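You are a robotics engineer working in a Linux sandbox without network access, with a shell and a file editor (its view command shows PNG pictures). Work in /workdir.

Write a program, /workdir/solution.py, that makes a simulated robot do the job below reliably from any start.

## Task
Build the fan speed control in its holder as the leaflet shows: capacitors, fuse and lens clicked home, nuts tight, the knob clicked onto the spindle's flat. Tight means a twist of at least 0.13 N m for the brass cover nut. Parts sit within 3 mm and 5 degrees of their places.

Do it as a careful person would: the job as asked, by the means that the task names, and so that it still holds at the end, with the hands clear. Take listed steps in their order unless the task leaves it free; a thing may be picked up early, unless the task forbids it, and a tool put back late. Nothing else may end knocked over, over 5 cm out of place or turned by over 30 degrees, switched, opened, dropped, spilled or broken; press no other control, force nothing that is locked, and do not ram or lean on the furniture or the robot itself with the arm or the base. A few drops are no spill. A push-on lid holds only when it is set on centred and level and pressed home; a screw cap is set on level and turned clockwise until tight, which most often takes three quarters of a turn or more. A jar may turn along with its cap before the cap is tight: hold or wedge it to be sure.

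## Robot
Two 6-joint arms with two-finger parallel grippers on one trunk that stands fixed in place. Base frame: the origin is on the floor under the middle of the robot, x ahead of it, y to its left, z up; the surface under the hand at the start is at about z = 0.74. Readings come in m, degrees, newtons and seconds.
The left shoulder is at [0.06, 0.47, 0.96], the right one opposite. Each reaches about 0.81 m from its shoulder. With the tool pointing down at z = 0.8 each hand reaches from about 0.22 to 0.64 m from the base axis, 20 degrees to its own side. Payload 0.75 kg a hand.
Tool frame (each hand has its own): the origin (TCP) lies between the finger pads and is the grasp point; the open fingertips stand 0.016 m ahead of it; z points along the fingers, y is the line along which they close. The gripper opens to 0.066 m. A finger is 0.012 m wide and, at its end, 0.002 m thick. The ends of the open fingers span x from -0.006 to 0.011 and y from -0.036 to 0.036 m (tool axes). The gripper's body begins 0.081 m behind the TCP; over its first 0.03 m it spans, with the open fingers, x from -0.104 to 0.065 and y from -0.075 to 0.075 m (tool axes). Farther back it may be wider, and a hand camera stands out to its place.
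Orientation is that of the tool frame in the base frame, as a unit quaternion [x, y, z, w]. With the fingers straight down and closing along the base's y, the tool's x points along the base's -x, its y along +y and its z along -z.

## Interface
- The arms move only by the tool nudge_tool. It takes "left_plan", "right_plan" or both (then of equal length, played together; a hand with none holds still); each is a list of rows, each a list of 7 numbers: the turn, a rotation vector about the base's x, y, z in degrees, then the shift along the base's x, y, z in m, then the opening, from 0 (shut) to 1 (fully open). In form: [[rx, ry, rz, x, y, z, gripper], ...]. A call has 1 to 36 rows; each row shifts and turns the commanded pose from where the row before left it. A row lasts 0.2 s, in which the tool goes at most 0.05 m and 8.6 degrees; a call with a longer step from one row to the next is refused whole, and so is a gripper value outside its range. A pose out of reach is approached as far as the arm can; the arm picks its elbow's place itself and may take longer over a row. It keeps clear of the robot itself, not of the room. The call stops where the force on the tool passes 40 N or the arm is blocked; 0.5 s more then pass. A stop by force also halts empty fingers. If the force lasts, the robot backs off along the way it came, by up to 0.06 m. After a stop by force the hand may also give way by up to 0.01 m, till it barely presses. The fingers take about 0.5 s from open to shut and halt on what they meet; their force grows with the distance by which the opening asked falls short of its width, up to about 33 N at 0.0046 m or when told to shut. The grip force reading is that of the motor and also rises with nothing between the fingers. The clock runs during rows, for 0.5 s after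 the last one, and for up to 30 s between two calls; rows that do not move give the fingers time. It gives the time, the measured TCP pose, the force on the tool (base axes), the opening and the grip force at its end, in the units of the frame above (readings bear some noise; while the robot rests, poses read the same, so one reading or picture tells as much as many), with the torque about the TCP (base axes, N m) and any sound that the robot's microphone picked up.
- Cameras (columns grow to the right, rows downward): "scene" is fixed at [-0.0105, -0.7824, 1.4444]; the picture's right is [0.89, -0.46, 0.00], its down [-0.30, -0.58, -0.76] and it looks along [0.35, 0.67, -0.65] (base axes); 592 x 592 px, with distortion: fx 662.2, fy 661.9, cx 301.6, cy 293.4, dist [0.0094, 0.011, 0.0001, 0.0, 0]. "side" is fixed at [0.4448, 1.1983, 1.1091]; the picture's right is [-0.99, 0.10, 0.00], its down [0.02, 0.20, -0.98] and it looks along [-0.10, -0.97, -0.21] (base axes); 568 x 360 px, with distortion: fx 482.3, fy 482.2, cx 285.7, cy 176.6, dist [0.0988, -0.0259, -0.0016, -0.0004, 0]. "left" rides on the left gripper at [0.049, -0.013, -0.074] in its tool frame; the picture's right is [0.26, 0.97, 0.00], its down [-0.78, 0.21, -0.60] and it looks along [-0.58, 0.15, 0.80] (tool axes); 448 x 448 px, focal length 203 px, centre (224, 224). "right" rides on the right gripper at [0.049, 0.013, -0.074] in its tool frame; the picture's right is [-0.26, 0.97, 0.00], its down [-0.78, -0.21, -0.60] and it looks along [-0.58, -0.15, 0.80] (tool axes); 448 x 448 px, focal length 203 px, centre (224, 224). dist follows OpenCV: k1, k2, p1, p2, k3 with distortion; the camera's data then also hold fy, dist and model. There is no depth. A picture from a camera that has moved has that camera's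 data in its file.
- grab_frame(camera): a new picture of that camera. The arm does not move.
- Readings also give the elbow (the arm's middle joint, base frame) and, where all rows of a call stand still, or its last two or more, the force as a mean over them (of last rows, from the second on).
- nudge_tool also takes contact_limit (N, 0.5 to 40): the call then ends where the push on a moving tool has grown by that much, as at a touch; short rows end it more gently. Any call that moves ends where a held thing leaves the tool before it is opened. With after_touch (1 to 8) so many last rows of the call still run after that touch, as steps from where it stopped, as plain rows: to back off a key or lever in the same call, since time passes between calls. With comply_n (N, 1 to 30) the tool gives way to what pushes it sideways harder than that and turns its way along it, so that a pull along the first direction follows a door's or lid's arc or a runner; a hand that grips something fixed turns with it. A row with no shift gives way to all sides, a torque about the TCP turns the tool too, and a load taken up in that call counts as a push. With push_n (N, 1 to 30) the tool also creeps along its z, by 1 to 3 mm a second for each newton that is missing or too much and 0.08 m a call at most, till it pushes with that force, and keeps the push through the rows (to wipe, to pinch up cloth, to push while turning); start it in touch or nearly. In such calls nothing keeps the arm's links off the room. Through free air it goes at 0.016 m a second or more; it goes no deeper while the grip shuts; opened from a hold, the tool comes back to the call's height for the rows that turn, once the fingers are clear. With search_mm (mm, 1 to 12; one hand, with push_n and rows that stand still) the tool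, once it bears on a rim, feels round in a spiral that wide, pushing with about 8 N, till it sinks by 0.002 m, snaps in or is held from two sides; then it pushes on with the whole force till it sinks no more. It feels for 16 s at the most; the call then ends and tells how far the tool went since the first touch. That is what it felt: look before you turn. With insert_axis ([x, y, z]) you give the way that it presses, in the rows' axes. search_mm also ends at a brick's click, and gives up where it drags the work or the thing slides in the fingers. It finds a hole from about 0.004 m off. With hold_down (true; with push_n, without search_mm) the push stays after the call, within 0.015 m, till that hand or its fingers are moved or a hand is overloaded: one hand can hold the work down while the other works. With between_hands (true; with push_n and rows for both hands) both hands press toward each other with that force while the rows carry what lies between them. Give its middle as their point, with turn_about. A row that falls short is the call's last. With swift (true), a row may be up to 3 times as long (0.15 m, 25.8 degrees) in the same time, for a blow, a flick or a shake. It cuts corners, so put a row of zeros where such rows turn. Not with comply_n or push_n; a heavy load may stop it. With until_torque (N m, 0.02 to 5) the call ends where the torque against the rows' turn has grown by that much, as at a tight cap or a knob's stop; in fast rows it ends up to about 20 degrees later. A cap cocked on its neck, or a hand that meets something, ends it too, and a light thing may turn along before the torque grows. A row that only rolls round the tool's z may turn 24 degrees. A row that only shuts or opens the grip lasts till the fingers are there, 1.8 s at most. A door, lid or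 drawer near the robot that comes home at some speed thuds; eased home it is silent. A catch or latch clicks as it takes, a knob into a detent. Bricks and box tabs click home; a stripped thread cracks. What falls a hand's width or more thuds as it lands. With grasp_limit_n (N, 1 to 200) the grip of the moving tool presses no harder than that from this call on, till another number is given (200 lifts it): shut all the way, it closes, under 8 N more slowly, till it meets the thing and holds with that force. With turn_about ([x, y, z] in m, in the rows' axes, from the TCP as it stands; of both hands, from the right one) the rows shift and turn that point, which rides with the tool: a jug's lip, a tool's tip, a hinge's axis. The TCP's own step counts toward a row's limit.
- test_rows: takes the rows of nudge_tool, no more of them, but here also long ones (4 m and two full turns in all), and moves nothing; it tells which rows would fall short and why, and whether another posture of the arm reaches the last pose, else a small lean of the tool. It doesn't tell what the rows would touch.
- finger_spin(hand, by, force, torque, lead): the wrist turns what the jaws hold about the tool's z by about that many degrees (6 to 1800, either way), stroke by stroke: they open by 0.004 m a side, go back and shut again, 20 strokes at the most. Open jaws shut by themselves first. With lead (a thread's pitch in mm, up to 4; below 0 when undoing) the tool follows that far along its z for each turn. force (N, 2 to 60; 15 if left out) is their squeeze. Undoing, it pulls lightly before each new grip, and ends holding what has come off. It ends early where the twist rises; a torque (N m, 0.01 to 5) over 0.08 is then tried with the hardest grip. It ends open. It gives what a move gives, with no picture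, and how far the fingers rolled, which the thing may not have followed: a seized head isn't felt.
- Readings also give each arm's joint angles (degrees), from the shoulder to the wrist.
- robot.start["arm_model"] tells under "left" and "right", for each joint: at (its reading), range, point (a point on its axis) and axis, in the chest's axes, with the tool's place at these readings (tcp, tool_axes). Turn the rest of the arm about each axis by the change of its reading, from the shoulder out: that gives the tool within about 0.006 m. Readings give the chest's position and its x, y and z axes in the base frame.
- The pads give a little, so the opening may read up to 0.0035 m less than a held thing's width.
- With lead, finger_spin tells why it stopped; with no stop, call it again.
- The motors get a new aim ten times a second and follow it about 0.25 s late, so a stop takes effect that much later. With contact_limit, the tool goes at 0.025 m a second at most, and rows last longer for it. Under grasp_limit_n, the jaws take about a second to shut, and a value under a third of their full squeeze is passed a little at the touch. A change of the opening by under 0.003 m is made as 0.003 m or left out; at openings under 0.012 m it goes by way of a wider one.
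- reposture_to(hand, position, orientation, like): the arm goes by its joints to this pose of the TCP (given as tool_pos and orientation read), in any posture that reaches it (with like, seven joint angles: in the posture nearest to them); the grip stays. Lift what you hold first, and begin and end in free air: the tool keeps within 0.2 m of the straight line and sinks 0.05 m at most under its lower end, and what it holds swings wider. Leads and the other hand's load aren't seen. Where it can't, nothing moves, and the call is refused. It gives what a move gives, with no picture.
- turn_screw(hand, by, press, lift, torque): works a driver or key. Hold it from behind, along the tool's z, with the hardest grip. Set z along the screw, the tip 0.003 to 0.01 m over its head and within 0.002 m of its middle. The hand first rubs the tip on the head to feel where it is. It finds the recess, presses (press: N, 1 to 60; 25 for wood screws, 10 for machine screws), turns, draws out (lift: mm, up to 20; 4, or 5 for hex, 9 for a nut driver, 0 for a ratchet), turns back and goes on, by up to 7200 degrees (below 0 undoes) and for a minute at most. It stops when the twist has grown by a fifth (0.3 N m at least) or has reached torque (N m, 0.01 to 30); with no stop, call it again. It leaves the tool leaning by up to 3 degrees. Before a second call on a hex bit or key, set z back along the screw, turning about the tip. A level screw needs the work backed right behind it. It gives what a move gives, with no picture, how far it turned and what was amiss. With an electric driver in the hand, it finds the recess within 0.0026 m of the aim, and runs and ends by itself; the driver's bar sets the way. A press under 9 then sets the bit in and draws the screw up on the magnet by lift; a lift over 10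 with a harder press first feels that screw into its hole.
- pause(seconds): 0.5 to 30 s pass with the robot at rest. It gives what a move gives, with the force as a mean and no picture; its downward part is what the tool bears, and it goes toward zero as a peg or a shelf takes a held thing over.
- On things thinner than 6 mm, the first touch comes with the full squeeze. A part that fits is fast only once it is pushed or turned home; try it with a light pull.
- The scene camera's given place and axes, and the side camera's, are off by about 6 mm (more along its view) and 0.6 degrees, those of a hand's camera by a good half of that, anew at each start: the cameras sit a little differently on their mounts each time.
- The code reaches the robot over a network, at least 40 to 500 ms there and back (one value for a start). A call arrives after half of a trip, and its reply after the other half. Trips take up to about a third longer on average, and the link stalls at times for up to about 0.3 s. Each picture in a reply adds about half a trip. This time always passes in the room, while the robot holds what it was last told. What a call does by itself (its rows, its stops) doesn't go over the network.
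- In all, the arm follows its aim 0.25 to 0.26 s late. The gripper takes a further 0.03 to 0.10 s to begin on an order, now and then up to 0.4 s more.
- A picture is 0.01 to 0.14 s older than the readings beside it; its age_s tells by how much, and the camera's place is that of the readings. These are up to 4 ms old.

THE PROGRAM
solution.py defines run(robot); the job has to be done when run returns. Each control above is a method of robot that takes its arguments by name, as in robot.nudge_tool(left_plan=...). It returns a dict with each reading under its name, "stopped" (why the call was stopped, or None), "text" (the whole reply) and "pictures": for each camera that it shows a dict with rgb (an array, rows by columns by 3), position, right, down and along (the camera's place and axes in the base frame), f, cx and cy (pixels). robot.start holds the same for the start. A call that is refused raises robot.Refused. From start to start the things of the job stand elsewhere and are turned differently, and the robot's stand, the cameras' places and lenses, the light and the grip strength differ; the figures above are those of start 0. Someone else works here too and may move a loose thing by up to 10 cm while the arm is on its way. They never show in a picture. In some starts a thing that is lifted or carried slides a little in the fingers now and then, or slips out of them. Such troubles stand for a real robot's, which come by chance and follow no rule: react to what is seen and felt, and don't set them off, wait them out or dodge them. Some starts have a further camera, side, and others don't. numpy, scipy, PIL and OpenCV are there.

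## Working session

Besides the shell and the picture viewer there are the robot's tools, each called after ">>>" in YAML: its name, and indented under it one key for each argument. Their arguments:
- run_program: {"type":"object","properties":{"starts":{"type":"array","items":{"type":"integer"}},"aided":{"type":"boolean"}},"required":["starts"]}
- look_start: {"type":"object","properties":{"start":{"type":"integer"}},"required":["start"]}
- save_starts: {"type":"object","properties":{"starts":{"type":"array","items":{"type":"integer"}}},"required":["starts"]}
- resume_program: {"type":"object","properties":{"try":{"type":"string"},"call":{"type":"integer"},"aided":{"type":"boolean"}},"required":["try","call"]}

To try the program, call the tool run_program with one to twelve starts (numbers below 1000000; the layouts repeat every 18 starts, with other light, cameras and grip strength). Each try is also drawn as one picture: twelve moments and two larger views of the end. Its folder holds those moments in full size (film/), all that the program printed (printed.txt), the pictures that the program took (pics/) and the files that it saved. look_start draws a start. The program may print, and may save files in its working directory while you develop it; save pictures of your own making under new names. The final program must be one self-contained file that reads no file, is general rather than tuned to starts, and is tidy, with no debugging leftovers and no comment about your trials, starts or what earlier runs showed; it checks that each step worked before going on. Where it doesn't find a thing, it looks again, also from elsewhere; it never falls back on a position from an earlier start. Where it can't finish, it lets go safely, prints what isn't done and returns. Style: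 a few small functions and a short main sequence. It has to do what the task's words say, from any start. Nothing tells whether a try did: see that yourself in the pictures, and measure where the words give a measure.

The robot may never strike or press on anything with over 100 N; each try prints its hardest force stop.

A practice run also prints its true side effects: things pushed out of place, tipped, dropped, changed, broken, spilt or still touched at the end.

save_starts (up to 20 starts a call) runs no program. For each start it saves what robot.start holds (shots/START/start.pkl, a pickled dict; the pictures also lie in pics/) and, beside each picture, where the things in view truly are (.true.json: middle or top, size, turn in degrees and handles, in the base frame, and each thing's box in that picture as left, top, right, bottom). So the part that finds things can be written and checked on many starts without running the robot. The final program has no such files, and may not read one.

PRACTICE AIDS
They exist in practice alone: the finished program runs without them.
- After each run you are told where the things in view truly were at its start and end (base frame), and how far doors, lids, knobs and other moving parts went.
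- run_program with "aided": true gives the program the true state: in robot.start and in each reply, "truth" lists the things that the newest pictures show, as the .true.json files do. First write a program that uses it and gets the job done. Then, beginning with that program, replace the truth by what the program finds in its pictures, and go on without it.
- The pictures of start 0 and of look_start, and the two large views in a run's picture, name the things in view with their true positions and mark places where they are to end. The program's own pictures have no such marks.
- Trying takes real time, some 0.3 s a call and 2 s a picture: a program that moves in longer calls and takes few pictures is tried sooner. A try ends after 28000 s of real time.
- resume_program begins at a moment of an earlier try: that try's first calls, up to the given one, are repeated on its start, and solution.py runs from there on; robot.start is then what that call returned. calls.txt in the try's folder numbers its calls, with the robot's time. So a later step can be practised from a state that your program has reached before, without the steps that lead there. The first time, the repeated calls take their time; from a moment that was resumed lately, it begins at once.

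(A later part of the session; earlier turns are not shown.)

```bash
cd /workdir && grep -v '^ *$' runs/016_start6/printed.txt | cut -c1-150 | grep -v -E 'find|inspect|calibration|stroke|assembly|approach|CK|load' | awk '$1>1490 && $1<1690' | grep -E 'turned|nut' | cut -c1-80 | paste - - | cut -c1-160;  grep -v '^ *$' runs/016_start6/printed.txt | cut -c1-150 | grep -v -E 'find|inspect|calibration|stroke|assembly|approach|CK' | awk '$1>=1690 || ($1>160 && $1<452)' | grep -v -E '^start|^real'
```

```text
 1496 nut ([0.51, -0.062, 0.811], 124.0, 0) 0.79 [1.41 1.47 0.18]	 1508 turned 12 11.1 16.8 Mz [0.12 0.05 0.1 ] F [ -8.2 -10.9  -0.2] lag [ 0.41 -
 1515 nut ([0.509, -0.063, 0.81], -10.0, 0) 0.79 [1.34 1.66 0.09]	 1526 turned 12 9.7 17.2 Mz [-0.04 -0.02  0.11] F [-7.3 -9.7  0.7] lag [ 0.41 -0
 1534 nut ([0.51, -0.063, 0.81], -142.0, 0) 0.77 [ 1.33  1.25 -0.45]	 1546 turned 12 9.4 16.7 Mz [ 0.03 -0.09  0.17] F [ -8.1 -11.6   0.3] lag [ 0.56
 1554 nut ([0.509, -0.063, 0.81], 170.0, 0) 0.79 [ 0.87  1.49 -0.31]	 1566 turned 12 9.6 16.8 Mz [-0.13  0.16  0.05] F [1.3 0.3 3.3] lag [ 0.33 -0.28
 1573 nut ([0.509, -0.063, 0.81], 168.0, 0) 0.81 [ 1.06  1.4  -0.48]	 1584 turned 18 17.5 16.5 Mz [-0.05 -0.05  0.09] F [ -7.6 -11.9   1.4] lag [ 0.5
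 1592 nut ([0.509, -0.063, 0.81], 161.0, 0) 0.76 [ 1.04  1.4  -0.44]	 1603 turned 18 18.4 16.8 Mz [-0.09  0.    0.12] F [-5.9 -9.4  0.5] lag [ 0.42 -
 1611 nut ([0.509, -0.063, 0.81], 159.0, 0) 0.78 [ 1.02  1.17 -0.43]	 1622 turned 25 23.0 16.7 Mz [-0.03 -0.13  0.08] F [ -9.  -12.1   0.6] lag [ 0.5
 1630 nut ([0.509, -0.063, 0.81], 156.0, 0) 0.79 [ 0.75  1.04 -0.38]	 1640 turned 25 21.9 16.7 Mz [ 0.02 -0.09  0.18] F [ -8.1 -12.1   1.1] lag [ 0.5
 1648 nut ([0.509, -0.063, 0.81], 154.0, 0) 0.75 [ 0.8   1.26 -0.47]	 1659 turned 200 29.8 16.5 Mz [ 0.01 -0.06  0.2 ] F [ -8.5 -12.3   1.4] lag [ 0.
 1667 nut ([0.509, -0.063, 0.81], 150.0, 0) 0.77 [ 0.88  1.32 -0.56]	 1678 turned 200 30.5 16.2 Mz [ 0.01 -0.07  0.27] F [ -6.8 -12.1   0.1] lag [ 0.
 1686 nut ([0.509, -0.063, 0.81], 148.0, 0) 0.81 [ 0.94  1.27 -0.64]	
  194 carry contact disc left 56.2 h-75 t38 top h-39 t38 top True
  218 gripped 54.6 56.2
  222 load contact disc 1 [0.32 0.85 0.86] [ 0.91  0.36  0.53  0.09  0.   -0.18]
  242 load contact disc 1 [0.67 0.86 0.88] [-0.02 -0.1  -0.01  1.22 -0.   -2.  ]
  250 load contact disc 0 [0.84 0.85 0.86] [ 0. -0. -0.  0.  0. -0.]
  269 peck [0. 0.] [-0.37  1.04  3.58 -0.32  0.19 -0.14] [ 2.2 -4.3  1.6]
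  271 lowered 7.5 [-0.28  1.24  2.54 -0.17  0.18 -0.31] [-3.3  4.3  2.7]
  273 lowered 10.0 [ 0.52  0.5   1.06 -0.52  0.07 -0.14] [-0.1  0.6  4.6]
  275 lowered 12.5 [ 1.28 -0.11  1.02 -0.65 -0.29 -0.25] [ 3.8 -5.1  4.5]
  277 press 5 [ 1.03  0.26  1.09 -0.41  0.09 -0.04] [-5.8  8.1  7.8]
  279 press 9 [ 1.2   0.07  0.91 -0.38 -0.16 -0.18] [-4.   6.7 12.4]
  279 truth [([0.466, -0.108, 0.764], -89.0, 0)]
  281 eased [ 1.2  -0.54  0.92 -0.44 -0.15 -0.1 ]
  281 load contact disc 0 [0.83 0.85 0.87] [ 0. -0. -0.  0.  0. -0.]
  286 after contact disc None [([0.466, -0.108, 0.764], -89.0, 0), ([0.465, -0.07, 0.779], -90.0, 0)]
  286 seen 0.85 [ 0.94 -0.25  1.29 -1.18 -0.39  0.82]
  309 carry spindle right 5.8 h-58 t22 top h1 t23 top True
  324 gripped 4.6 5.8
  327 load spindle 1 [0.66 0.79 0.83] [ 0.6  -0.08  0.33  0.09 -0.   -0.06]
  331 load spindle 0 [0.79 0.78 0.8 ] [ 0. -0.  0. -0. -0. -0.]
  339 load spindle 0 [0.79 0.79 0.8 ] [ 0. -0.  0. -0. -0. -0.]
  354 peck [0. 0.] [-0.47 -1.05  2.52 -0.14 -0.2   0.08] [ 0.2 -0.8  1.8]
  356 lowered 7.5 [-0.53 -0.63  1.78 -0.04 -0.13  0.23] [0.4 1.5 6. ]
  358 lowered 10.0 [-0.14 -0.25  1.86  0.06 -0.22  0.12] [-2.7 -2.3  7.7]
  360 lowered 11.2 [ 0.08 -0.06  1.79  0.05 -0.27  0.24] [-2.9 -3.   9. ]
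  362 press 5 [ 0.27 -0.09  1.85  0.01 -0.27  0.12] [-3.5 -3.7  9.5]
  364 press 9 [ 0.75 -0.28  1.54 -0.   -0.46  0.01] [-1.6  0.4 14.9]
  364 truth [([0.472, -0.108, 0.791], -90.0, 0)]
  366 eased [ 0.55 -0.18  1.36 -0.07 -0.32  0.21]
  366 load spindle 0 [0.74 0.77 0.78] [-0.  0.  0. -0. -0.  0.]
  371 after spindle None [([0.472, -0.108, 0.791], -88.0, 0), ([0.465, -0.07, 0.779], -90.0, 0)]
  371 seen 0.8 [-0.04 -0.32  0.6   0.12  0.1   0.94]
  385 carry spring right 12.6 h65 t23 top h91 t23 top True
  411 gripped 11.7 12.6
  414 load spring 1 [0.48 0.56 0.72] [ 0.57 -0.1   0.33 -0.07 -0.   -0.03]
  419 load spring 2 [0.52 0.62 0.74] [-0.8   0.   -0.66  0.07 -6.85  0.04]
  427 load spring 0 [0.67 0.68 0.76] [-0.  0. -0.  0.  0.  0.]
  436 peck [0. 0.] [-2.54 -1.37 35.15 -0.15  0.25  0.4 ] [-1.1 -0.8  1.4]
  438 lowered 11.0 [-1.09 -2.06 30.55  0.    0.21  0.17] [-1.   0.6  3.3]
  441 lowered 17.0 [-1.25 -3.34 22.7  -0.39  0.45 -0.03] [-2.7 -1.3  1.8]
  444 lowered 23.0 [-0.77 -3.46 17.78 -0.24  0.19 -0.1 ] [1.2 0.5 2. ]
  447 lowered 29.0 [-1.16 -3.46 12.34 -0.09  0.13 -0.08] [-0.3  0.1  2.4]
  450 lowered 35.0 [-0.14 -3.84  7.34 -0.19 -0.11 -0.4 ] [1.1 1.2 2.1]
 1696 turned 200 29.6 16.2 Mz [0.1  0.11 0.25] F [ -7.5 -10.9   1. ] lag [ 0.56 -0.79 -0.82  0.02 -0.28  1.3 ] [ 7.13 -3.68 -0.08 -1.7  -0.33  1.05]
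 1704 nut ([0.509, -0.063, 0.81], 145.0, 0) 0.8 [ 0.88  0.95 -0.48]
 1704 moved 3.0 [-2.44  1.03  0.85  0.49 -0.61  0.82]
 1720 carry lens right 15.8 h-103 t30 top h16 t30 top True
 1744 gripped 14.8 15.8
 1747 load lens 1 [0.22 0.79 0.8 ] [ 0.78 -0.11  0.46 -0.05  0.   -0.03]
 1755 load lens 0 [0.8  0.81 0.82] [-0. -0. -0. -0.  0. -0.]
 1762 load lens 0 [0.73 0.74 0.76] [-0.  0. -0.  0.  0.  0.]
 1781 peck [0. 0.] [-1.   -0.76  2.19 -0.61 -0.38 -0.16] [-3.1 -3.4  4.3]
 1783 lowered 7.5 [-0.49 -0.26  2.13 -0.59 -0.71  0.08] [-0.6  0.9  5.5]
 1785 lowered 10.0 [-0.09  0.22  2.28 -0.33 -0.8  -0.07] [-1.7 -1.4  7.5]
 1787 lowered 11.0 [ 0.27  0.73  2.32 -0.21 -0.95 -0.06] [-0.8  0.6  7.9]
 1789 press 6 [ 0.37  0.71  2.22 -0.34 -1.01  0.14] [-1.3 -1.4 13. ]
 1791 SOUND ['heard: snap']
 1791 press 11 [ 0.25  0.48  1.17 -0.46 -0.91  0.1 ] [-1.1 -0.8 15.1]
 1791 truth [([0.481, -0.017, 0.805], -154.0, 1)]
 1793 eased [ 0.13  0.82  0.89 -0.43 -0.85  0.16]
 1793 load lens 0 [0.72 0.72 0.73] [ 0. -0.  0. -0. -0. -0.]
 1797 after lens True [([0.481, -0.018, 0.805], -154.0, 0), ([0.465, -0.07, 0.779], -90.0, 0)]
 1797 seen 0.75 [-0.02  0.44  0.03  0.25 -0.56  0.17]
 1811 carry knob right 31.4 h-79 t23 top h-9 t23 top True
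 1826 gripped 30.3 31.4
 1828 load knob 1 [0.54 0.64 0.76] [ 0.42 -0.32  0.25 -0.35  0.   -0.11]
 1834 load knob 2 [0.62 0.62 0.82] [-1.21 -0.06  2.01 -0.11 -0.17 -0.71]
 1841 load knob 0 [0.8 0.8 0.8] [-0. -0. -0. -0.  0. -0.]
 1859 peck [0. 0.] [ 0.04 -1.76  6.81 -0.52 -0.31 -0.26] [0.7 1.2 2.6]
 1861 lowered 7.5 [-0.72 -1.07  3.74 -0.48 -0.15 -0.16] [0.5 1.  1.9]
 1864 lowered 10.0 [-0.34 -1.67  1.79 -0.58 -0.32 -0.28] [0.5 0.3 2.2]
 1866 lowered 12.5 [-0.25 -0.61  1.06 -0.4  -0.51  0.06] [1.2 1.5 3.8]
 1868 lowered 15.0 [ 0.05 -0.38  1.18 -0.3  -0.51 -0.06] [-1.8 -2.3  6.9]
 1870 lowered 15.5 [ 0.69  0.17  0.91 -0.28 -0.58  0.16] [-0.2  0.8  6.7]
 1872 press 6 [ 1.1  -0.33  0.89 -0.48 -0.69  0.37] [-1.6 -3.3 10.1]
 1874 press 11 [ 0.82 -0.6   0.77 -0.41 -0.67  0.1 ] [-1.4 -2.5 13.7]
 1876 SOUND ['heard: snap']
 1876 press 15 [ 0.71 -0.77 -0.44 -0.44 -0.67  0.05] [ 0.7  0.9 17.5]
 1876 truth [([0.465, -0.108, 0.818], -89.0, 0)]
 1878 eased [ 0.62 -0.39 -0.71 -0.41 -0.61  0.23]
 1878 load knob 0 [0.78 0.79 0.79] [-0. -0. -0. -0.  0. -0.]
 1882 after knob True [([0.465, -0.108, 0.818], -89.0, 0), ([0.465, -0.07, 0.779], -90.0, 0)]
 1882 seen 0.79 [ 0.57 -0.51 -1.21 -0.88  0.37  1.37]
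```

```bash
cd /workdir && for s in 5 4; do echo == $s; grep -v '^ *$' runs/016_start$s/printed.txt | cut -c1-130 | grep -E 'carry.*True|peck|press|after|SETB|SOUND|STOP|truth|load .* [12] \[|seen' ; done
```

```text
== 5
  265 load blue capacitor 1 [0.68 0.69 0.72] [ 0.04 -0.17  0.02  0.08  0.   -0.23]
  305 carry blue capacitor right 33.6 h-46 t52 low h-1 t38 top True
  333 load blue capacitor 1 [0.59 0.74 0.75] [-0.24  0.03 -0.13  0.11 -0.   -0.3 ]
  357 load blue capacitor 1 [0.59 0.71 0.74] [ 0.26 -0.02  0.14 -0.05 -0.   -0.01]
  376 peck [ 0.97 -1.03  5.79  0.1   0.37 -0.26] [-6.4 -7.1  7.4]
  378 press 6 [ 1.33 -0.44  5.25 -0.08  0.33 -0.33] [-6.4 -6.5 10.3]
  380 press 11 [ 1.25  0.25  3.1   0.19  0.2  -0.05] [-0.1  0.4 10. ]
  382 SOUND ['heard: snap']
  382 press 15 [ 0.89 -0.48  0.61 -0.08  0.48  0.01] [-0.7  0.5 14.5]
  382 truth [([0.493, -0.029, 0.776], 90.0, 0)]
  389 after blue capacitor True [([0.492, -0.029, 0.776], 90.0, 1), ([0.465, -0.071, 0.779], -90.0, 0)]
  389 seen 0.75 [ 0.06 -0.96  1.4  -0.48 -1.06 -0.09]
  447 load yellow capacitor 1 [0.65 0.73 0.82] [-0.24 -0.04 -0.13  0.13 -0.   -0.04]
  512 load yellow capacitor 1 [0.68 0.77 0.77] [ 0.2  -0.09  0.11  0.14 -0.   -0.17]
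  522 load yellow capacitor 2 [0.43 0.5  0.76] [-1.15 -0.32  1.42  0.38 -7.23 -0.26]
  556 carry yellow capacitor left 11.4 h-2 t38 low h-91 t52 top True
  582 load yellow capacitor 1 [0.55 0.56 0.71] [ 0.08 -0.1   0.05  0.08 -0.   -0.06]
  619 peck [-0.03 -0.96  7.21  0.13 -0.52  0.  ] [-7.7  8.6 10.8]
  621 press 6 [-0.2  -0.99  7.24  0.02 -0.32 -0.02] [-11.2  10.4  14.2]
  624 press 11 [-0.05 -0.89  7.21 -0.06 -0.25  0.08] [-4.4  6.2 18.3]
  626 press 15 [-0.07 -0.93  7.29 -0.26 -0.28  0.42] [-6.2  6.3 20.7]
  628 press 19 [-0.1  -0.73  7.19 -0.15 -0.11  0.53] [-1.7  4.2 24.3]
  630 press 23 [ 0.03 -0.7   7.09 -0.25 -0.15  0.57] [-5.5  6.7 29.7]
  632 press 27 [-0.04 -0.52  6.88 -0.28  0.02  0.69] [-5.2  7.3 33.3]
  634 SOUND ['heard: snap']
  634 press 31 [-0.35  1.72 -2.13  0.47  0.1   0.86] [-3.   2.5 28.8]
  634 truth [([0.465, -0.028, 0.774], -90.0, 0)]
  637 load yellow capacitor 2 [0.31 0.55 0.67] [ 3.05  0.08 -1.46 -0.23  0.77  0.68]
  642 after yellow capacitor True [([0.464, -0.028, 0.775], -90.0, 1), ([0.465, -0.07, 0.779], -90.0, 0)]
  642 seen 0.75 [-1.57  1.13  1.1  -0.91  0.86  0.38]
  657 carry red capacitor left 25.7 h-78 t56 low h-1 t52 top True
  680 load red capacitor 1 [0.56 0.61 0.73] [ 0.14 -0.05  0.08  0.04  0.   -0.14]
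  720 peck [-0.11 -1.49  6.19 -0.49 -0.2  -0.21] [-4.1  8.6  6. ]
  722 press 6 [-0.1  -1.75  5.9  -0.42 -0.23 -0.2 ] [-3.6  8.2  9.5]
  724 press 11 [ 0.06 -1.72  5.83 -0.1  -0.7  -0.13] [-5.8  8.4 14.9]
  726 press 15 [ 0.06 -1.68  5.83 -0.11 -0.7  -0.09] [-2.9  0.9 18.1]
  728 press 19 [ 0.06 -1.56  5.83 -0.17 -0.82 -0.11] [-4.   5.5 21.2]
  731 press 23 [ 0.22 -1.15  5.73 -0.07 -0.88 -0.16] [-0.6 -2.6 25. ]
  733 press 27 [ 0.32 -1.01  5.61  0.14 -0.78 -0.29] [-5.4 10.6 28.8]
  735 press 31 [ 0.29 -0.87  5.31  0.04 -0.78 -0.21] [-0.4 -1.9 30.6]
  735 truth [([0.436, -0.03, 0.778], 90.0, 3)]
  742 load red capacitor 2 [0.55 0.56 0.76] [ 1.11  0.06 -0.05  0.23  3.75 -0.14]
  769 peck [-0.42 -1.47  6.09  0.06 -1.02  0.43] [-5.5  8.4  6.4]
  771 press 6 [-0.36 -1.35  6.2   0.23 -1.26  0.21] [-3.8  4.8 10.1]
  774 press 11 [-0.35 -1.23  6.12  0.56 -1.61  0.42] [-6.2  9.5 16. ]
  776 press 15 [-0.35 -1.15  6.11  0.64 -1.59  0.36] [-2.8  1.7 16.9]
  778 press 19 [-0.18 -0.77  5.82  0.54 -1.58  0.32] [-2.5 -1.8 22.5]
  780 SOUND ['heard: snap']
  780 press 23 [-0.17  0.47  0.57  0.77 -1.32  0.06] [-2.6  3.6 22.2]
  780 truth [([0.437, -0.029, 0.773], 90.0, 0)]
  787 after red capacitor True [([0.437, -0.029, 0.773], 90.0, 0), ([0.466, -0.071, 0.779], -90.0, 0)]
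  787 seen 0.75 [-1.97  0.55  2.57  0.38 -1.73  0.41]
  839 load fuse 1 [0.28 0.67 0.68] [ 1.19  0.19  0.63  0.12 -0.   -0.48]
  878 carry fuse left 25.6 h-90 t45 low h-91 t45 top True
  904 load fuse 1 [0.46 0.69 0.72] [-0.46 -0.   -0.27 -0.09  0.    0.16]
  916 load fuse 1 [0.5  0.63 0.66] [ 0.34 -0.    0.2   0.11 -0.   -0.2 ]
  940 peck [ 1.58 -0.37  7.26 -0.21  0.03 -0.21] [-4.1  3.9  8. ]
  942 press 6 [ 1.84 -0.34  6.93 -0.19  0.03 -0.11] [-2.8  4.5 12.2]
  945 press 11 [ 1.66 -0.37  6.97 -0.33  0.13 -0.21] [-5.2  5.6 16.8]
  947 press 15 [ 1.7  -0.52  6.74 -0.43  0.12 -0.18] [-6.4  6.4 22.8]
  949 SOUND ['heard: snap']
  949 press 19 [ 0.98 -0.1   2.74 -0.17  0.35 -0.05] [ 0.1  0.  21.2]
  949 truth [([0.465, 0.0, 0.774], 90.0, 2)]
  956 after fuse True [([0.465, 0.001, 0.775], 90.0, 0), ([0.465, -0.07, 0.779], -90.0, 0)]
  956 seen 0.73 [ 1.41  0.67  3.25 -2.78  0.15 -0.26]
== 4
  246 load blue capacitor 1 [0.7  0.74 0.77] [ 0.09  0.1   0.05  0.12 -0.   -0.17]
  279 carry blue capacitor left 33.6 h-90 t52 low h0 t38 top True
  305 load blue capacitor 1 [0.73 0.85 0.87] [-0.26 -0.01 -0.13 -0.03 -0.    0.  ]
  344 peck [ 0.89 -1.25  6.15 -0.69 -0.38 -0.38] [-1.8  2.6  5.7]
  346 press 6 [ 1.   -1.25  5.63 -0.58 -0.46 -0.53] [-0.2 -0.6  9.5]
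  348 press 11 [ 0.98 -0.21  3.29 -0.19 -0.34 -0.53] [-0.8  4.  12. ]
  350 SOUND ['heard: snap']
  350 press 15 [ 0.41  0.44  0.74 -0.03 -0.18 -0.6 ] [-0.1 -0.5 14.9]
  350 truth [([0.493, 0.072, 0.776], 90.0, 0)]
  357 after blue capacitor True [([0.493, 0.072, 0.776], 90.0, 0), ([0.465, 0.03, 0.779], -90.0, 0)]
  357 seen 0.8 [ 0.05  0.71  0.42 -0.09 -0.38 -0.44]
  410 load yellow capacitor 1 [0.32 0.69 0.8 ] [ 0.86 -0.38  0.47  0.25  0.   -0.8 ]
  420 load yellow capacitor 2 [0.48 0.54 0.81] [-0.75 -0.3   3.08  0.84  0.65  0.22]
  459 carry yellow capacitor left 11.4 h-3 t38 low h-90 t52 top True
  478 load yellow capacitor 1 [0.49 0.72 0.81] [-0.76  0.24 -0.39 -0.02  0.    0.33]
  514 peck [-0.37 -0.92  5.9  -0.04 -0.28 -0.36] [-5.6  2.8  5.2]
  516 press 6 [-0.25 -1.36  5.4  -0.15 -0.08 -0.09] [-2.1  3.4  9.4]
  519 press 11 [ 0.06 -1.18  5.51 -0.18 -0.2  -0.15] [-2.3  3.  14.4]
  521 press 15 [ 0.06 -1.07  5.39 -0.15 -0.21 -0.22] [-5.4  4.6 17.8]
  523 press 19 [ 0.05 -0.88  5.2  -0.14 -0.1  -0.16] [-2.3  2.4 20.7]
  525 SOUND ['heard: snap']
  525 press 23 [-0.22  0.17  0.22  0.24  0.2   0.09] [-2.   1.4 21.3]
  525 truth [([0.465, 0.072, 0.774], -90.0, 0)]
  531 after yellow capacitor True [([0.465, 0.072, 0.775], -90.0, 0), ([0.465, 0.03, 0.779], -90.0, 0)]
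  531 seen 0.74 [-0.83  0.13  0.69 -0.33  2.03  0.18]
  543 carry red capacitor left 25.7 h40 t38 low h0 t52 top True
  566 load red capacitor 1 [0.84 0.85 0.85] [ 0.04  0.01  0.02 -0.08 -0.    0.17]
  596 peck [ 0.01 -1.69  6.1  -0.58 -0.25  0.06] [-3.5  3.3  5.8]
  598 press 6 [-0.01 -1.8   6.02 -0.45 -0.29 -0.07] [-3.   4.5 10.2]
  600 press 11 [ 0.09 -1.73  6.04 -0.2  -0.22 -0.02] [-4.   6.4 16.2]
  602 press 15 [ 0.25 -1.7   5.95 -0.22 -0.41  0.03] [-3.4  3.7 19.1]
  604 press 19 [ 0.24 -1.62  5.87 -0.17 -0.43 -0.06] [-2.7  2.1 22.4]
  606 press 23 [ 0.25 -1.5   5.76 -0.15 -0.48 -0.07] [-3.6  3.2 25.6]
  608 SOUND ['heard: snap']
  608 press 27 [ 0.07 -0.01  0.59 -0.01  0.11 -0.22] [-1.5  2.2 25.2]
  608 truth [([0.436, 0.071, 0.773], 90.0, 0)]
  614 after red capacitor True [([0.436, 0.071, 0.773], 90.0, 0), ([0.465, 0.029, 0.779], -90.0, 0)]
  614 seen 0.75 [-0.95  0.14  2.1   0.19 -0.71  0.22]
  664 load fuse 1 [0.56 0.68 0.75] [-0.62  0.02 -0.34 -0.04  0.   -0.57]
  706 carry fuse left 25.6 h-105 t45 low h-90 t45 top True
  728 load fuse 1 [0.72 0.72 0.76] [ 0.07 -0.    0.04 -0.07 -0.    0.12]
  742 load fuse 2 [0.59 0.67 0.79] [-6.17 -0.01  7.08  0.06 -8.41 -0.06]
  769 peck [-0.03  0.23  3.95 -1.14  0.22  0.37] [-1.3 -0.6  7.2]
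  771 press 6 [-0.7   0.44  2.15 -0.66 -0.32 -0.11] [-4.4  0.2 10.3]
  773 press 11 [ 0.03  0.23  1.62 -0.51 -0.62  0.01] [-1.2 -0.7 18.5]
  775 press 15 [-0.75  0.5   0.85 -0.23 -0.77 -0.24] [-1.  -2.2 20.5]
  778 press 19 [-1.25  0.55 -0.55  0.15 -1.01 -0.43] [ 1.1 -2.3 24.8]
  780 press 23 [-1.28  0.62 -0.44  0.14 -1.04 -0.5 ] [-3.6 -0.3 27.1]
  782 press 27 [-1.28  0.62 -0.44  0.14 -1.04 -0.5 ] [-2.1 -1.9 29.4]
  784 press 31 [-1.24  0.73 -0.55  0.16 -1.1  -0.52] [-2.6 -1.8 35.6]
  784 truth [([0.463, 0.104, 0.781], 90.0, 5)]
  816 peck [-1.99  0.66  0.93 -0.12  0.3  -0.6 ] [-3.5  1.4  3.6]
  818 press 6 [-2.74  0.97 -0.86  0.35 -0.02 -1.02] [-3.6  0.5  6.2]
  820 press 11 [-2.48  1.   -1.07  0.39 -0.05 -0.92] [ 0.6  0.9 13.3]
  822 press 15 [-2.29  0.97 -1.06  0.35 -0.22 -0.91] [ 1.1  0.4 18. ]
  824 press 19 [-2.29  0.99 -0.94  0.35 -0.23 -0.9 ] [-2.  -0.8 20.7]
  826 press 23 [-2.23  1.02 -0.98  0.45 -0.08 -0.86] [-2.5  0.6 22.7]
  828 press 27 [-2.23  1.12 -1.09  0.45 -0.07 -0.85] [ 0.7 -0.3 27. ]
  830 press 31 [-2.14  1.15 -1.08  0.45 -0.12 -0.85] [-0.5  0.9 32.2]
  830 truth [([0.463, 0.104, 0.78], 89.0, 5)]
  863 peck [-1.47  1.7   0.56  0.36  0.47 -0.71] [-3.3  1.4  2.7]
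  865 press 6 [-1.09  1.82 -1.19  0.55  0.32 -0.61] [-2.2  0.3  6.6]
  867 press 11 [-1.83  2.16 -2.7   0.99  0.01 -0.9 ] [-1.7 -0.6 12.4]
  869 press 15 [-1.7   2.22 -3.13  1.07 -0.1  -0.92] [-3.4 -0.7 17.1]
  871 press 19 [-2.85  2.42 -4.93  1.57 -0.34 -1.32] [-4.3 -0.7 20.1]
  873 press 23 [-2.23  2.49 -5.13  1.64 -0.49 -1.17] [ 0.9 -2.6 26.3]
  875 press 27 [-3.63  2.78 -6.74  2.14 -0.68 -1.63] [-2.7 -1.9 27.6]
  877 press 31 [-3.53  2.86 -7.19  2.28 -0.84 -1.64] [ 1.1 -2.  31.4]
  877 truth [([0.46, 0.106, 0.774], 88.0, 3)]
  910 after fuse None [([0.442, 0.142, 0.755], 74.0, 89), ([0.466, 0.029, 0.779], -90.0, 0)]
  910 seen 0.26 [ 1.66 -0.15  1.97 -1.35  0.88 -0.1 ]
```

```bash
cd /workdir && ls src tmp runs | head -100 && wc -l src/*.py dev.py tmp/e14.py && cat order mk py
```

```text
runs:
002_start13
003_start0
004_start0
005_start0
005_start13
005_start5
005_start9
006_start0
006_start9
007_start0
008_start0
008_start13
009_start13
010_start0
010_start1
010_start11
010_start16
010_start2
010_start3
010_start4
010_start6
010_start8
010_start9
011_start0
011_start1
011_start4
012_start1
012_start7
013_start0
013_start1
013_start4
014_start1
015_start0
015_start1
015_start4
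016_start0
016_start1
016_start12
016_start2
016_start4
016_start5
016_start6
016_start9

src:
arm.py
find.py
geo.py
kin.py
models.py
parts.py
plan.py
room.py
setup.py
solid.py
vision.py
work.py

tmp:
a.png
b.png
blue.png
c1.py
c2.py
c3.py
c4.py
c5.py
c6.py
c7.py
cams0.pkl
colours.pkl
e10.py
e11.py
e12.py
e13.py
e14.py
e6.py
e7.py
e8.py
e9.py
f1.py
f2.py
fit_blue.pkl
fit_cover.pkl
fit_disc.pkl
fit_fuse.pkl
fit_knob.pkl
fit_lens.pkl
fit_nut.pkl
fit_red.pkl
fit_spindle.pkl
fit_spring.pkl
fit_yellow.pkl
g1.pkl
g1.py
g2.pkl
im_blue.pkl
im_cover.pkl
im_disc.pkl
  217 src/arm.py
  236 src/find.py
   59 src/geo.py
   60 src/kin.py
   55 src/models.py
  130 src/parts.py
  118 src/plan.py
   94 src/room.py
  151 src/setup.py
  115 src/solid.py
  163 src/vision.py
  129 src/work.py
   89 dev.py
  110 tmp/e14.py
 1726 total
geo kin solid vision models parts arm room setup plan find work
#!/bin/bash
# mk extra... : src files in order + extras -> solution.py
cd /workdir; cat $(for f in $(cat order); do echo src/$f.py; done) "$@" > solution.py; python -m py_compile solution.py && wc -l solution.py
#!/bin/bash
cd /workdir
OMP_NUM_THREADS=1 OPENBLAS_NUM_THREADS=1 PYTHONPATH=/workdir:$PYTHONPATH python "$@"
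```

```bash
cd /workdir && cat src/geo.py src/kin.py src/solid.py
```

```text
from collections import namedtuple
from contextlib import contextmanager
from functools import cached_property
from itertools import product

import numpy as np
import cv2
from scipy.optimize import least_squares
from scipy.spatial import ConvexHull
from scipy.spatial.transform import Rotation

MM = 0.001
X, Y, Z = np.eye(3)


# ---------------------------------------------------------------- poses (4 x 4, single or stacked)

def unit(v):
    return v / np.maximum(np.linalg.norm(v, axis=-1, keepdims=True), 1e-12)


def pose(rotation=np.eye(3), position=np.zeros(3)):
    rotation, position = np.asarray(rotation, float), np.asarray(position, float)
    out = np.zeros(np.broadcast_shapes(rotation.shape[:-2], position.shape[:-1]) + (4, 4))
    out[..., :3, :3], out[..., :3, 3], out[..., 3, 3] = rotation, position, 1
    return out


def shift(position):
    return pose(position=position)


def turn(axis, degrees):
    angle, K = np.radians(np.asarray(degrees, float))[..., None, None], cross_matrix(axis)
    return pose(np.eye(3) + np.sin(angle) * K + (1 - np.cos(angle)) * (K @ K))


def inverse(T):
    back = np.swapaxes(T[..., :3, :3], -1, -2)
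    return pose(back, -(back @ T[..., :3, 3:])[..., 0])


def apply(T, points):
    return points @ np.swapaxes(T[..., :3, :3], -1, -2) + (T[:3, 3] if T.ndim == 2 else T[..., None, :3, 3])


def nudged(T, step):
    """T shifted by step[:3] and turned about its own origin by the rotation vector step[3:]."""
    return pose(Rotation.from_rotvec(step[3:]).as_matrix() @ T[:3, :3], T[:3, 3] + step[:3])


def step_between(A, B):
    between = B[..., :3, :3] @ np.swapaxes(A[..., :3, :3], -1, -2)
    vector = Rotation.from_matrix(between.reshape(-1, 3, 3)).as_rotvec().reshape(between.shape[:-1])
    return np.concatenate([B[..., :3, 3] - A[..., :3, 3], vector], -1)


def cross_matrix(v):
    return np.array([[0, -v[2], v[1]], [v[2], 0, -v[0]], [-v[1], v[0], 0]])


# ---------------------------------------------------------------- arm kinematics

UPPER_ARM, FOREARM, HAND = np.array([0.0595, 0, 0.3]), 0.3, 0.1997
JOINT_AXES = (Z, Y, Y, Z, Y, Z)
JOINT_LOW = np.array([-170, -100, 22, -165, 12, -168.])
JOINT_HIGH = np.array([170, 69.3, 165, 165, 120, 168.])


def chain(shoulder, q):
    """Frames of the six joints and of the tool at joint angles q (degrees)."""
    links = (shoulder, 0 * Z, UPPER_ARM, FOREARM * Z, 0 * Z, 0 * Z)
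    T, frames = np.eye(4), []
    for k in range(6):
        T = T @ shift(links[k]) @ turn(JOINT_AXES[k], q[..., k])
        frames.append(T)
    return frames + [T @ shift(HAND * Z)]


def jacobian(shoulder, q):
    """Shift and turn of the tool for each radian of each joint."""
    frames = chain(shoulder, q)
    axes = np.array([F[:3, :3] @ a for F, a in zip(frames, JOINT_AXES)])
    levers = frames[6][:3, 3] - np.array([F[:3, 3] for F in frames[:6]])
    return np.c_[np.cross(axes, levers), axes].T


def joints_for(shoulder, T):
    """Joint angles (elbow up, wrist bent down) that give the tool poses T."""
    wrist = T[..., :3, 3] - HAND * T[..., :3, 2] - shoulder
    span, upper = np.linalg.norm(wrist, axis=-1), np.linalg.norm(UPPER_ARM)
    bend = np.arccos(np.clip((span ** 2 - upper ** 2 - FOREARM ** 2) / (2 * upper * FOREARM), -1, 1))
    crank = np.arctan2(UPPER_ARM[0], UPPER_ARM[2])
    lean = np.arccos(wrist[..., 2] / span) - np.arctan2(FOREARM * np.sin(bend), upper + FOREARM * np.cos(bend))
    q0, q1, q2 = np.degrees([np.arctan2(wrist[..., 1], wrist[..., 0]), lean - crank, bend + crank])
    R = inverse(turn(Z, q0) @ turn(Y, q1 + q2)) @ T
    q3, q4, q5 = np.degrees([np.arctan2(R[..., 1, 2], R[..., 0, 2]), np.arccos(np.clip(R[..., 2, 2], -1, 1)),
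                             np.arctan2(R[..., 2, 1], -R[..., 2, 0])])
    return np.stack([q0, q1, q2, q3, q4, q5], -1)


def joint_margin(q):
    return np.minimum(q - JOINT_LOW, JOINT_HIGH - q).min(-1)


def hand_pose(position, heading=0., tilt=0., flip=0.):
    """Tool pose whose fingers point down, tilted toward the heading; flip 180 puts the camera on top."""
    return shift(position) @ turn(Z, heading) @ turn(Y, 180 - np.asarray(tilt, float)) @ turn(Z, flip)


def gravity_load(shoulder, q):
    """Torque (N m) of the arm's own weight on each joint."""
    frames, load = chain(shoulder, q), np.zeros(np.shape(q))
    for link, centre, mass in ((1, (.02, 0, .2), .8), (2, (0, 0, .17), .75), (5, (-.01, 0, .07), .9)):
        point = (frames[link] @ np.r_[centre, 1])[..., :3]
        for k in range(6 if link == 5 else link + 1):
            moment = np.cross(point - frames[k][..., :3, 3], -9.81 * mass * Z)
            load[..., k] += (moment * (frames[k][..., :3, :3] @ JOINT_AXES[k])).sum(-1)
    return load


# ---------------------------------------------------------------- shapes made of convex solids (given in mm)

class Solid:
    """A convex solid with one paint, its face planes and points along its edges."""

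    def __init__(self, corners, paint, spacing=1.5):
        corners = np.asarray(corners, float) * MM
        hull = ConvexHull(corners)
        self.paint, self.corners = paint, corners[hull.vertices]
        self.planes, face = np.unique(hull.equations.round(9), axis=0, return_inverse=True)
        self.middle = (corners.min(0) + corners.max(0)) / 2
        self.radius = np.linalg.norm(corners - self.middle, axis=1).max()
        rows = []
        for i, k in np.argwhere(face[hull.neighbors] > face[:, None]):
            a, b = corners[np.delete(hull.simplices[i], k)]
            length = np.linalg.norm(b - a)
            count = max(1, round(length / (spacing * MM)))
            normals = self.planes[[face[i], face[hull.neighbors[i, k]]], :3].ravel()
            rows += [np.r_[a + (b - a) * (n + .5) / count, (b - a) / count, normals]
                     for n in range(count) if length > .2 * MM]
        self.edges = np.reshape(rows, (-1, 4, 3))


def block(x, y, z, paint, spacing=1.5):
    return Solid([(a, b, c) for a in x for b in y for c in z], paint, spacing)


def lathe(profile, paint, at=(0, 0), sides=24):
    """A solid of revolution about z from (radius, height) pairs."""
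    angles = np.arange(sides) * 2 * np.pi / sides
    ring = np.c_[np.cos(angles), np.sin(angles)] * (1 + 3.3 / sides ** 2)
    return Solid([(*(point * r + at), z) for r, z in profile for point in ring], paint)


def rod(radius, z, paint, at=(0, 0), sides=24):
    return lathe([(radius, z[0]), (radius, z[1])], paint, at, sides)


class Shape:
    def __init__(self, solids):
        self.solids = solids
        self.edges = np.concatenate([s.edges for s in solids])
        self.owner = np.concatenate([np.full(len(s.edges), k) for k, s in enumerate(solids)])
        self.corners = np.concatenate([s.corners for s in solids])
        self.middles = np.array([s.middle for s in solids])
        self.radii = np.array([s.radius for s in solids])
        self.low, self.high = self.corners.min(0), self.corners.max(0)
        self.middle = (self.low + self.high) / 2

    def distance(self, points, far=.03):
        """About how far the points lie outside the shape; infinite for those farther than far from its box."""
        distance = np.full(points.shape[:-1], np.inf)
        beyond = np.maximum(self.low - points, points - self.high)
        near = (beyond[..., 0] < far) & (beyond[..., 1] < far) & (beyond[..., 2] < far)
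        if near.any():
            inner = np.float32(np.c_[points[near], np.ones(near.sum())].T)
            distance[near] = np.min([(np.float32(solid.planes) @ inner).max(0) for solid in self.solids], 0)
        return distance

    @cached_property
    def patches(self):
        """Small pieces that make up the outer surface: their middles, normals times areas, and paints."""
        random, rows = np.random.default_rng(0), []
        area = np.prod(np.sort(self.high - self.low)[1:]) / 110
        for solid in self.solids:
            triangles = solid.corners[ConvexHull(solid.corners).simplices]
            normals = np.cross(triangles[:, 1] - triangles[:, 0], triangles[:, 2] - triangles[:, 0]) / 2
            normals *= np.sign(((triangles[:, 0] - solid.corners.mean(0)) * normals).sum(1))[:, None]
            areas = np.cumsum(np.linalg.norm(normals, axis=1))
            count = max(12, int(areas[-1] / area))
            picks = np.searchsorted(areas, (np.arange(count) + .5) / count * areas[-1])
            points = (random.dirichlet(np.ones(3), count)[:, None] @ triangles[picks])[:, 0]
            rows.append(np.c_[points, unit(normals[picks]) * areas[-1] / count, np.full(count, solid.paint)])
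        rows = np.concatenate(rows)
        rows = rows[self.distance(rows[:, :3] + unit(rows[:, 3:6]) * .2 * MM) > .1 * MM]
        return rows[:, :3], rows[:, 3:6], rows[:, 6].astype(int)

    def skin(self, spacing):
        """Points about so many mm apart all over the shape's surface."""
        points = [self.corners]
        for solid in self.solids:
            for triangle in solid.corners[ConvexHull(solid.corners).simplices]:
                n = int(np.ptp(triangle, axis=0).max() / (spacing * MM) * 2) + 1
                points.append(np.array([(i, j, n - i - j) for i in range(n + 1) for j in range(n + 1 - i)]) @ triangle / n)
        points = np.concatenate(points)
        return points[np.unique(np.round(points / (spacing * MM)), axis=0, return_index=True)[1]]

    @cached_property
    def skin_points(self):
        return self.skin(max(3, (self.high - self.low).max() / MM / 16))

    def outline(self, eye):
        """Mask of the edge points that show as an edge from the point eye."""
        point, _, one, two = self.edges.transpose(1, 0, 2)
        faces_one, faces_two = ((eye - point) * one).sum(1) > 0, ((eye - point) * two).sum(1) > 0
        return (faces_one != faces_two) | (faces_one & ((one * two).sum(1) < .8))


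def cast(scene, eye, rays):
    """Distance to, and paint of, the first thing that each ray meets in a list of (shape, pose)."""
    depth, paint = np.full(len(rays), np.inf), np.full(len(rays), -1)
    for shape, T in scene:
        origin, ways = (eye - T[:3, 3]) @ T[:3, :3], rays @ T[:3, :3]
        offset = shape.middles - origin
        near = (offset ** 2).sum(1) - np.maximum(ways @ offset.T, 0) ** 2 < shape.radii ** 2
        for k in np.flatnonzero(near.any(0)):
            solid, index = shape.solids[k], np.flatnonzero(near[:, k])
            slope = ways[index] @ solid.planes[:, :3].T + 1e-15
            t = -(solid.planes[:, :3] @ origin + solid.planes[:, 3]) / slope
            enter, leave = np.where(slope < 0, t, 0).max(1), np.where(slope > 0, t, np.inf).min(1)
            hit = (enter < leave) & (enter < depth[index])
            depth[index[hit]], paint[index[hit]] = enter[hit], solid.paint
    return depth, paint
```

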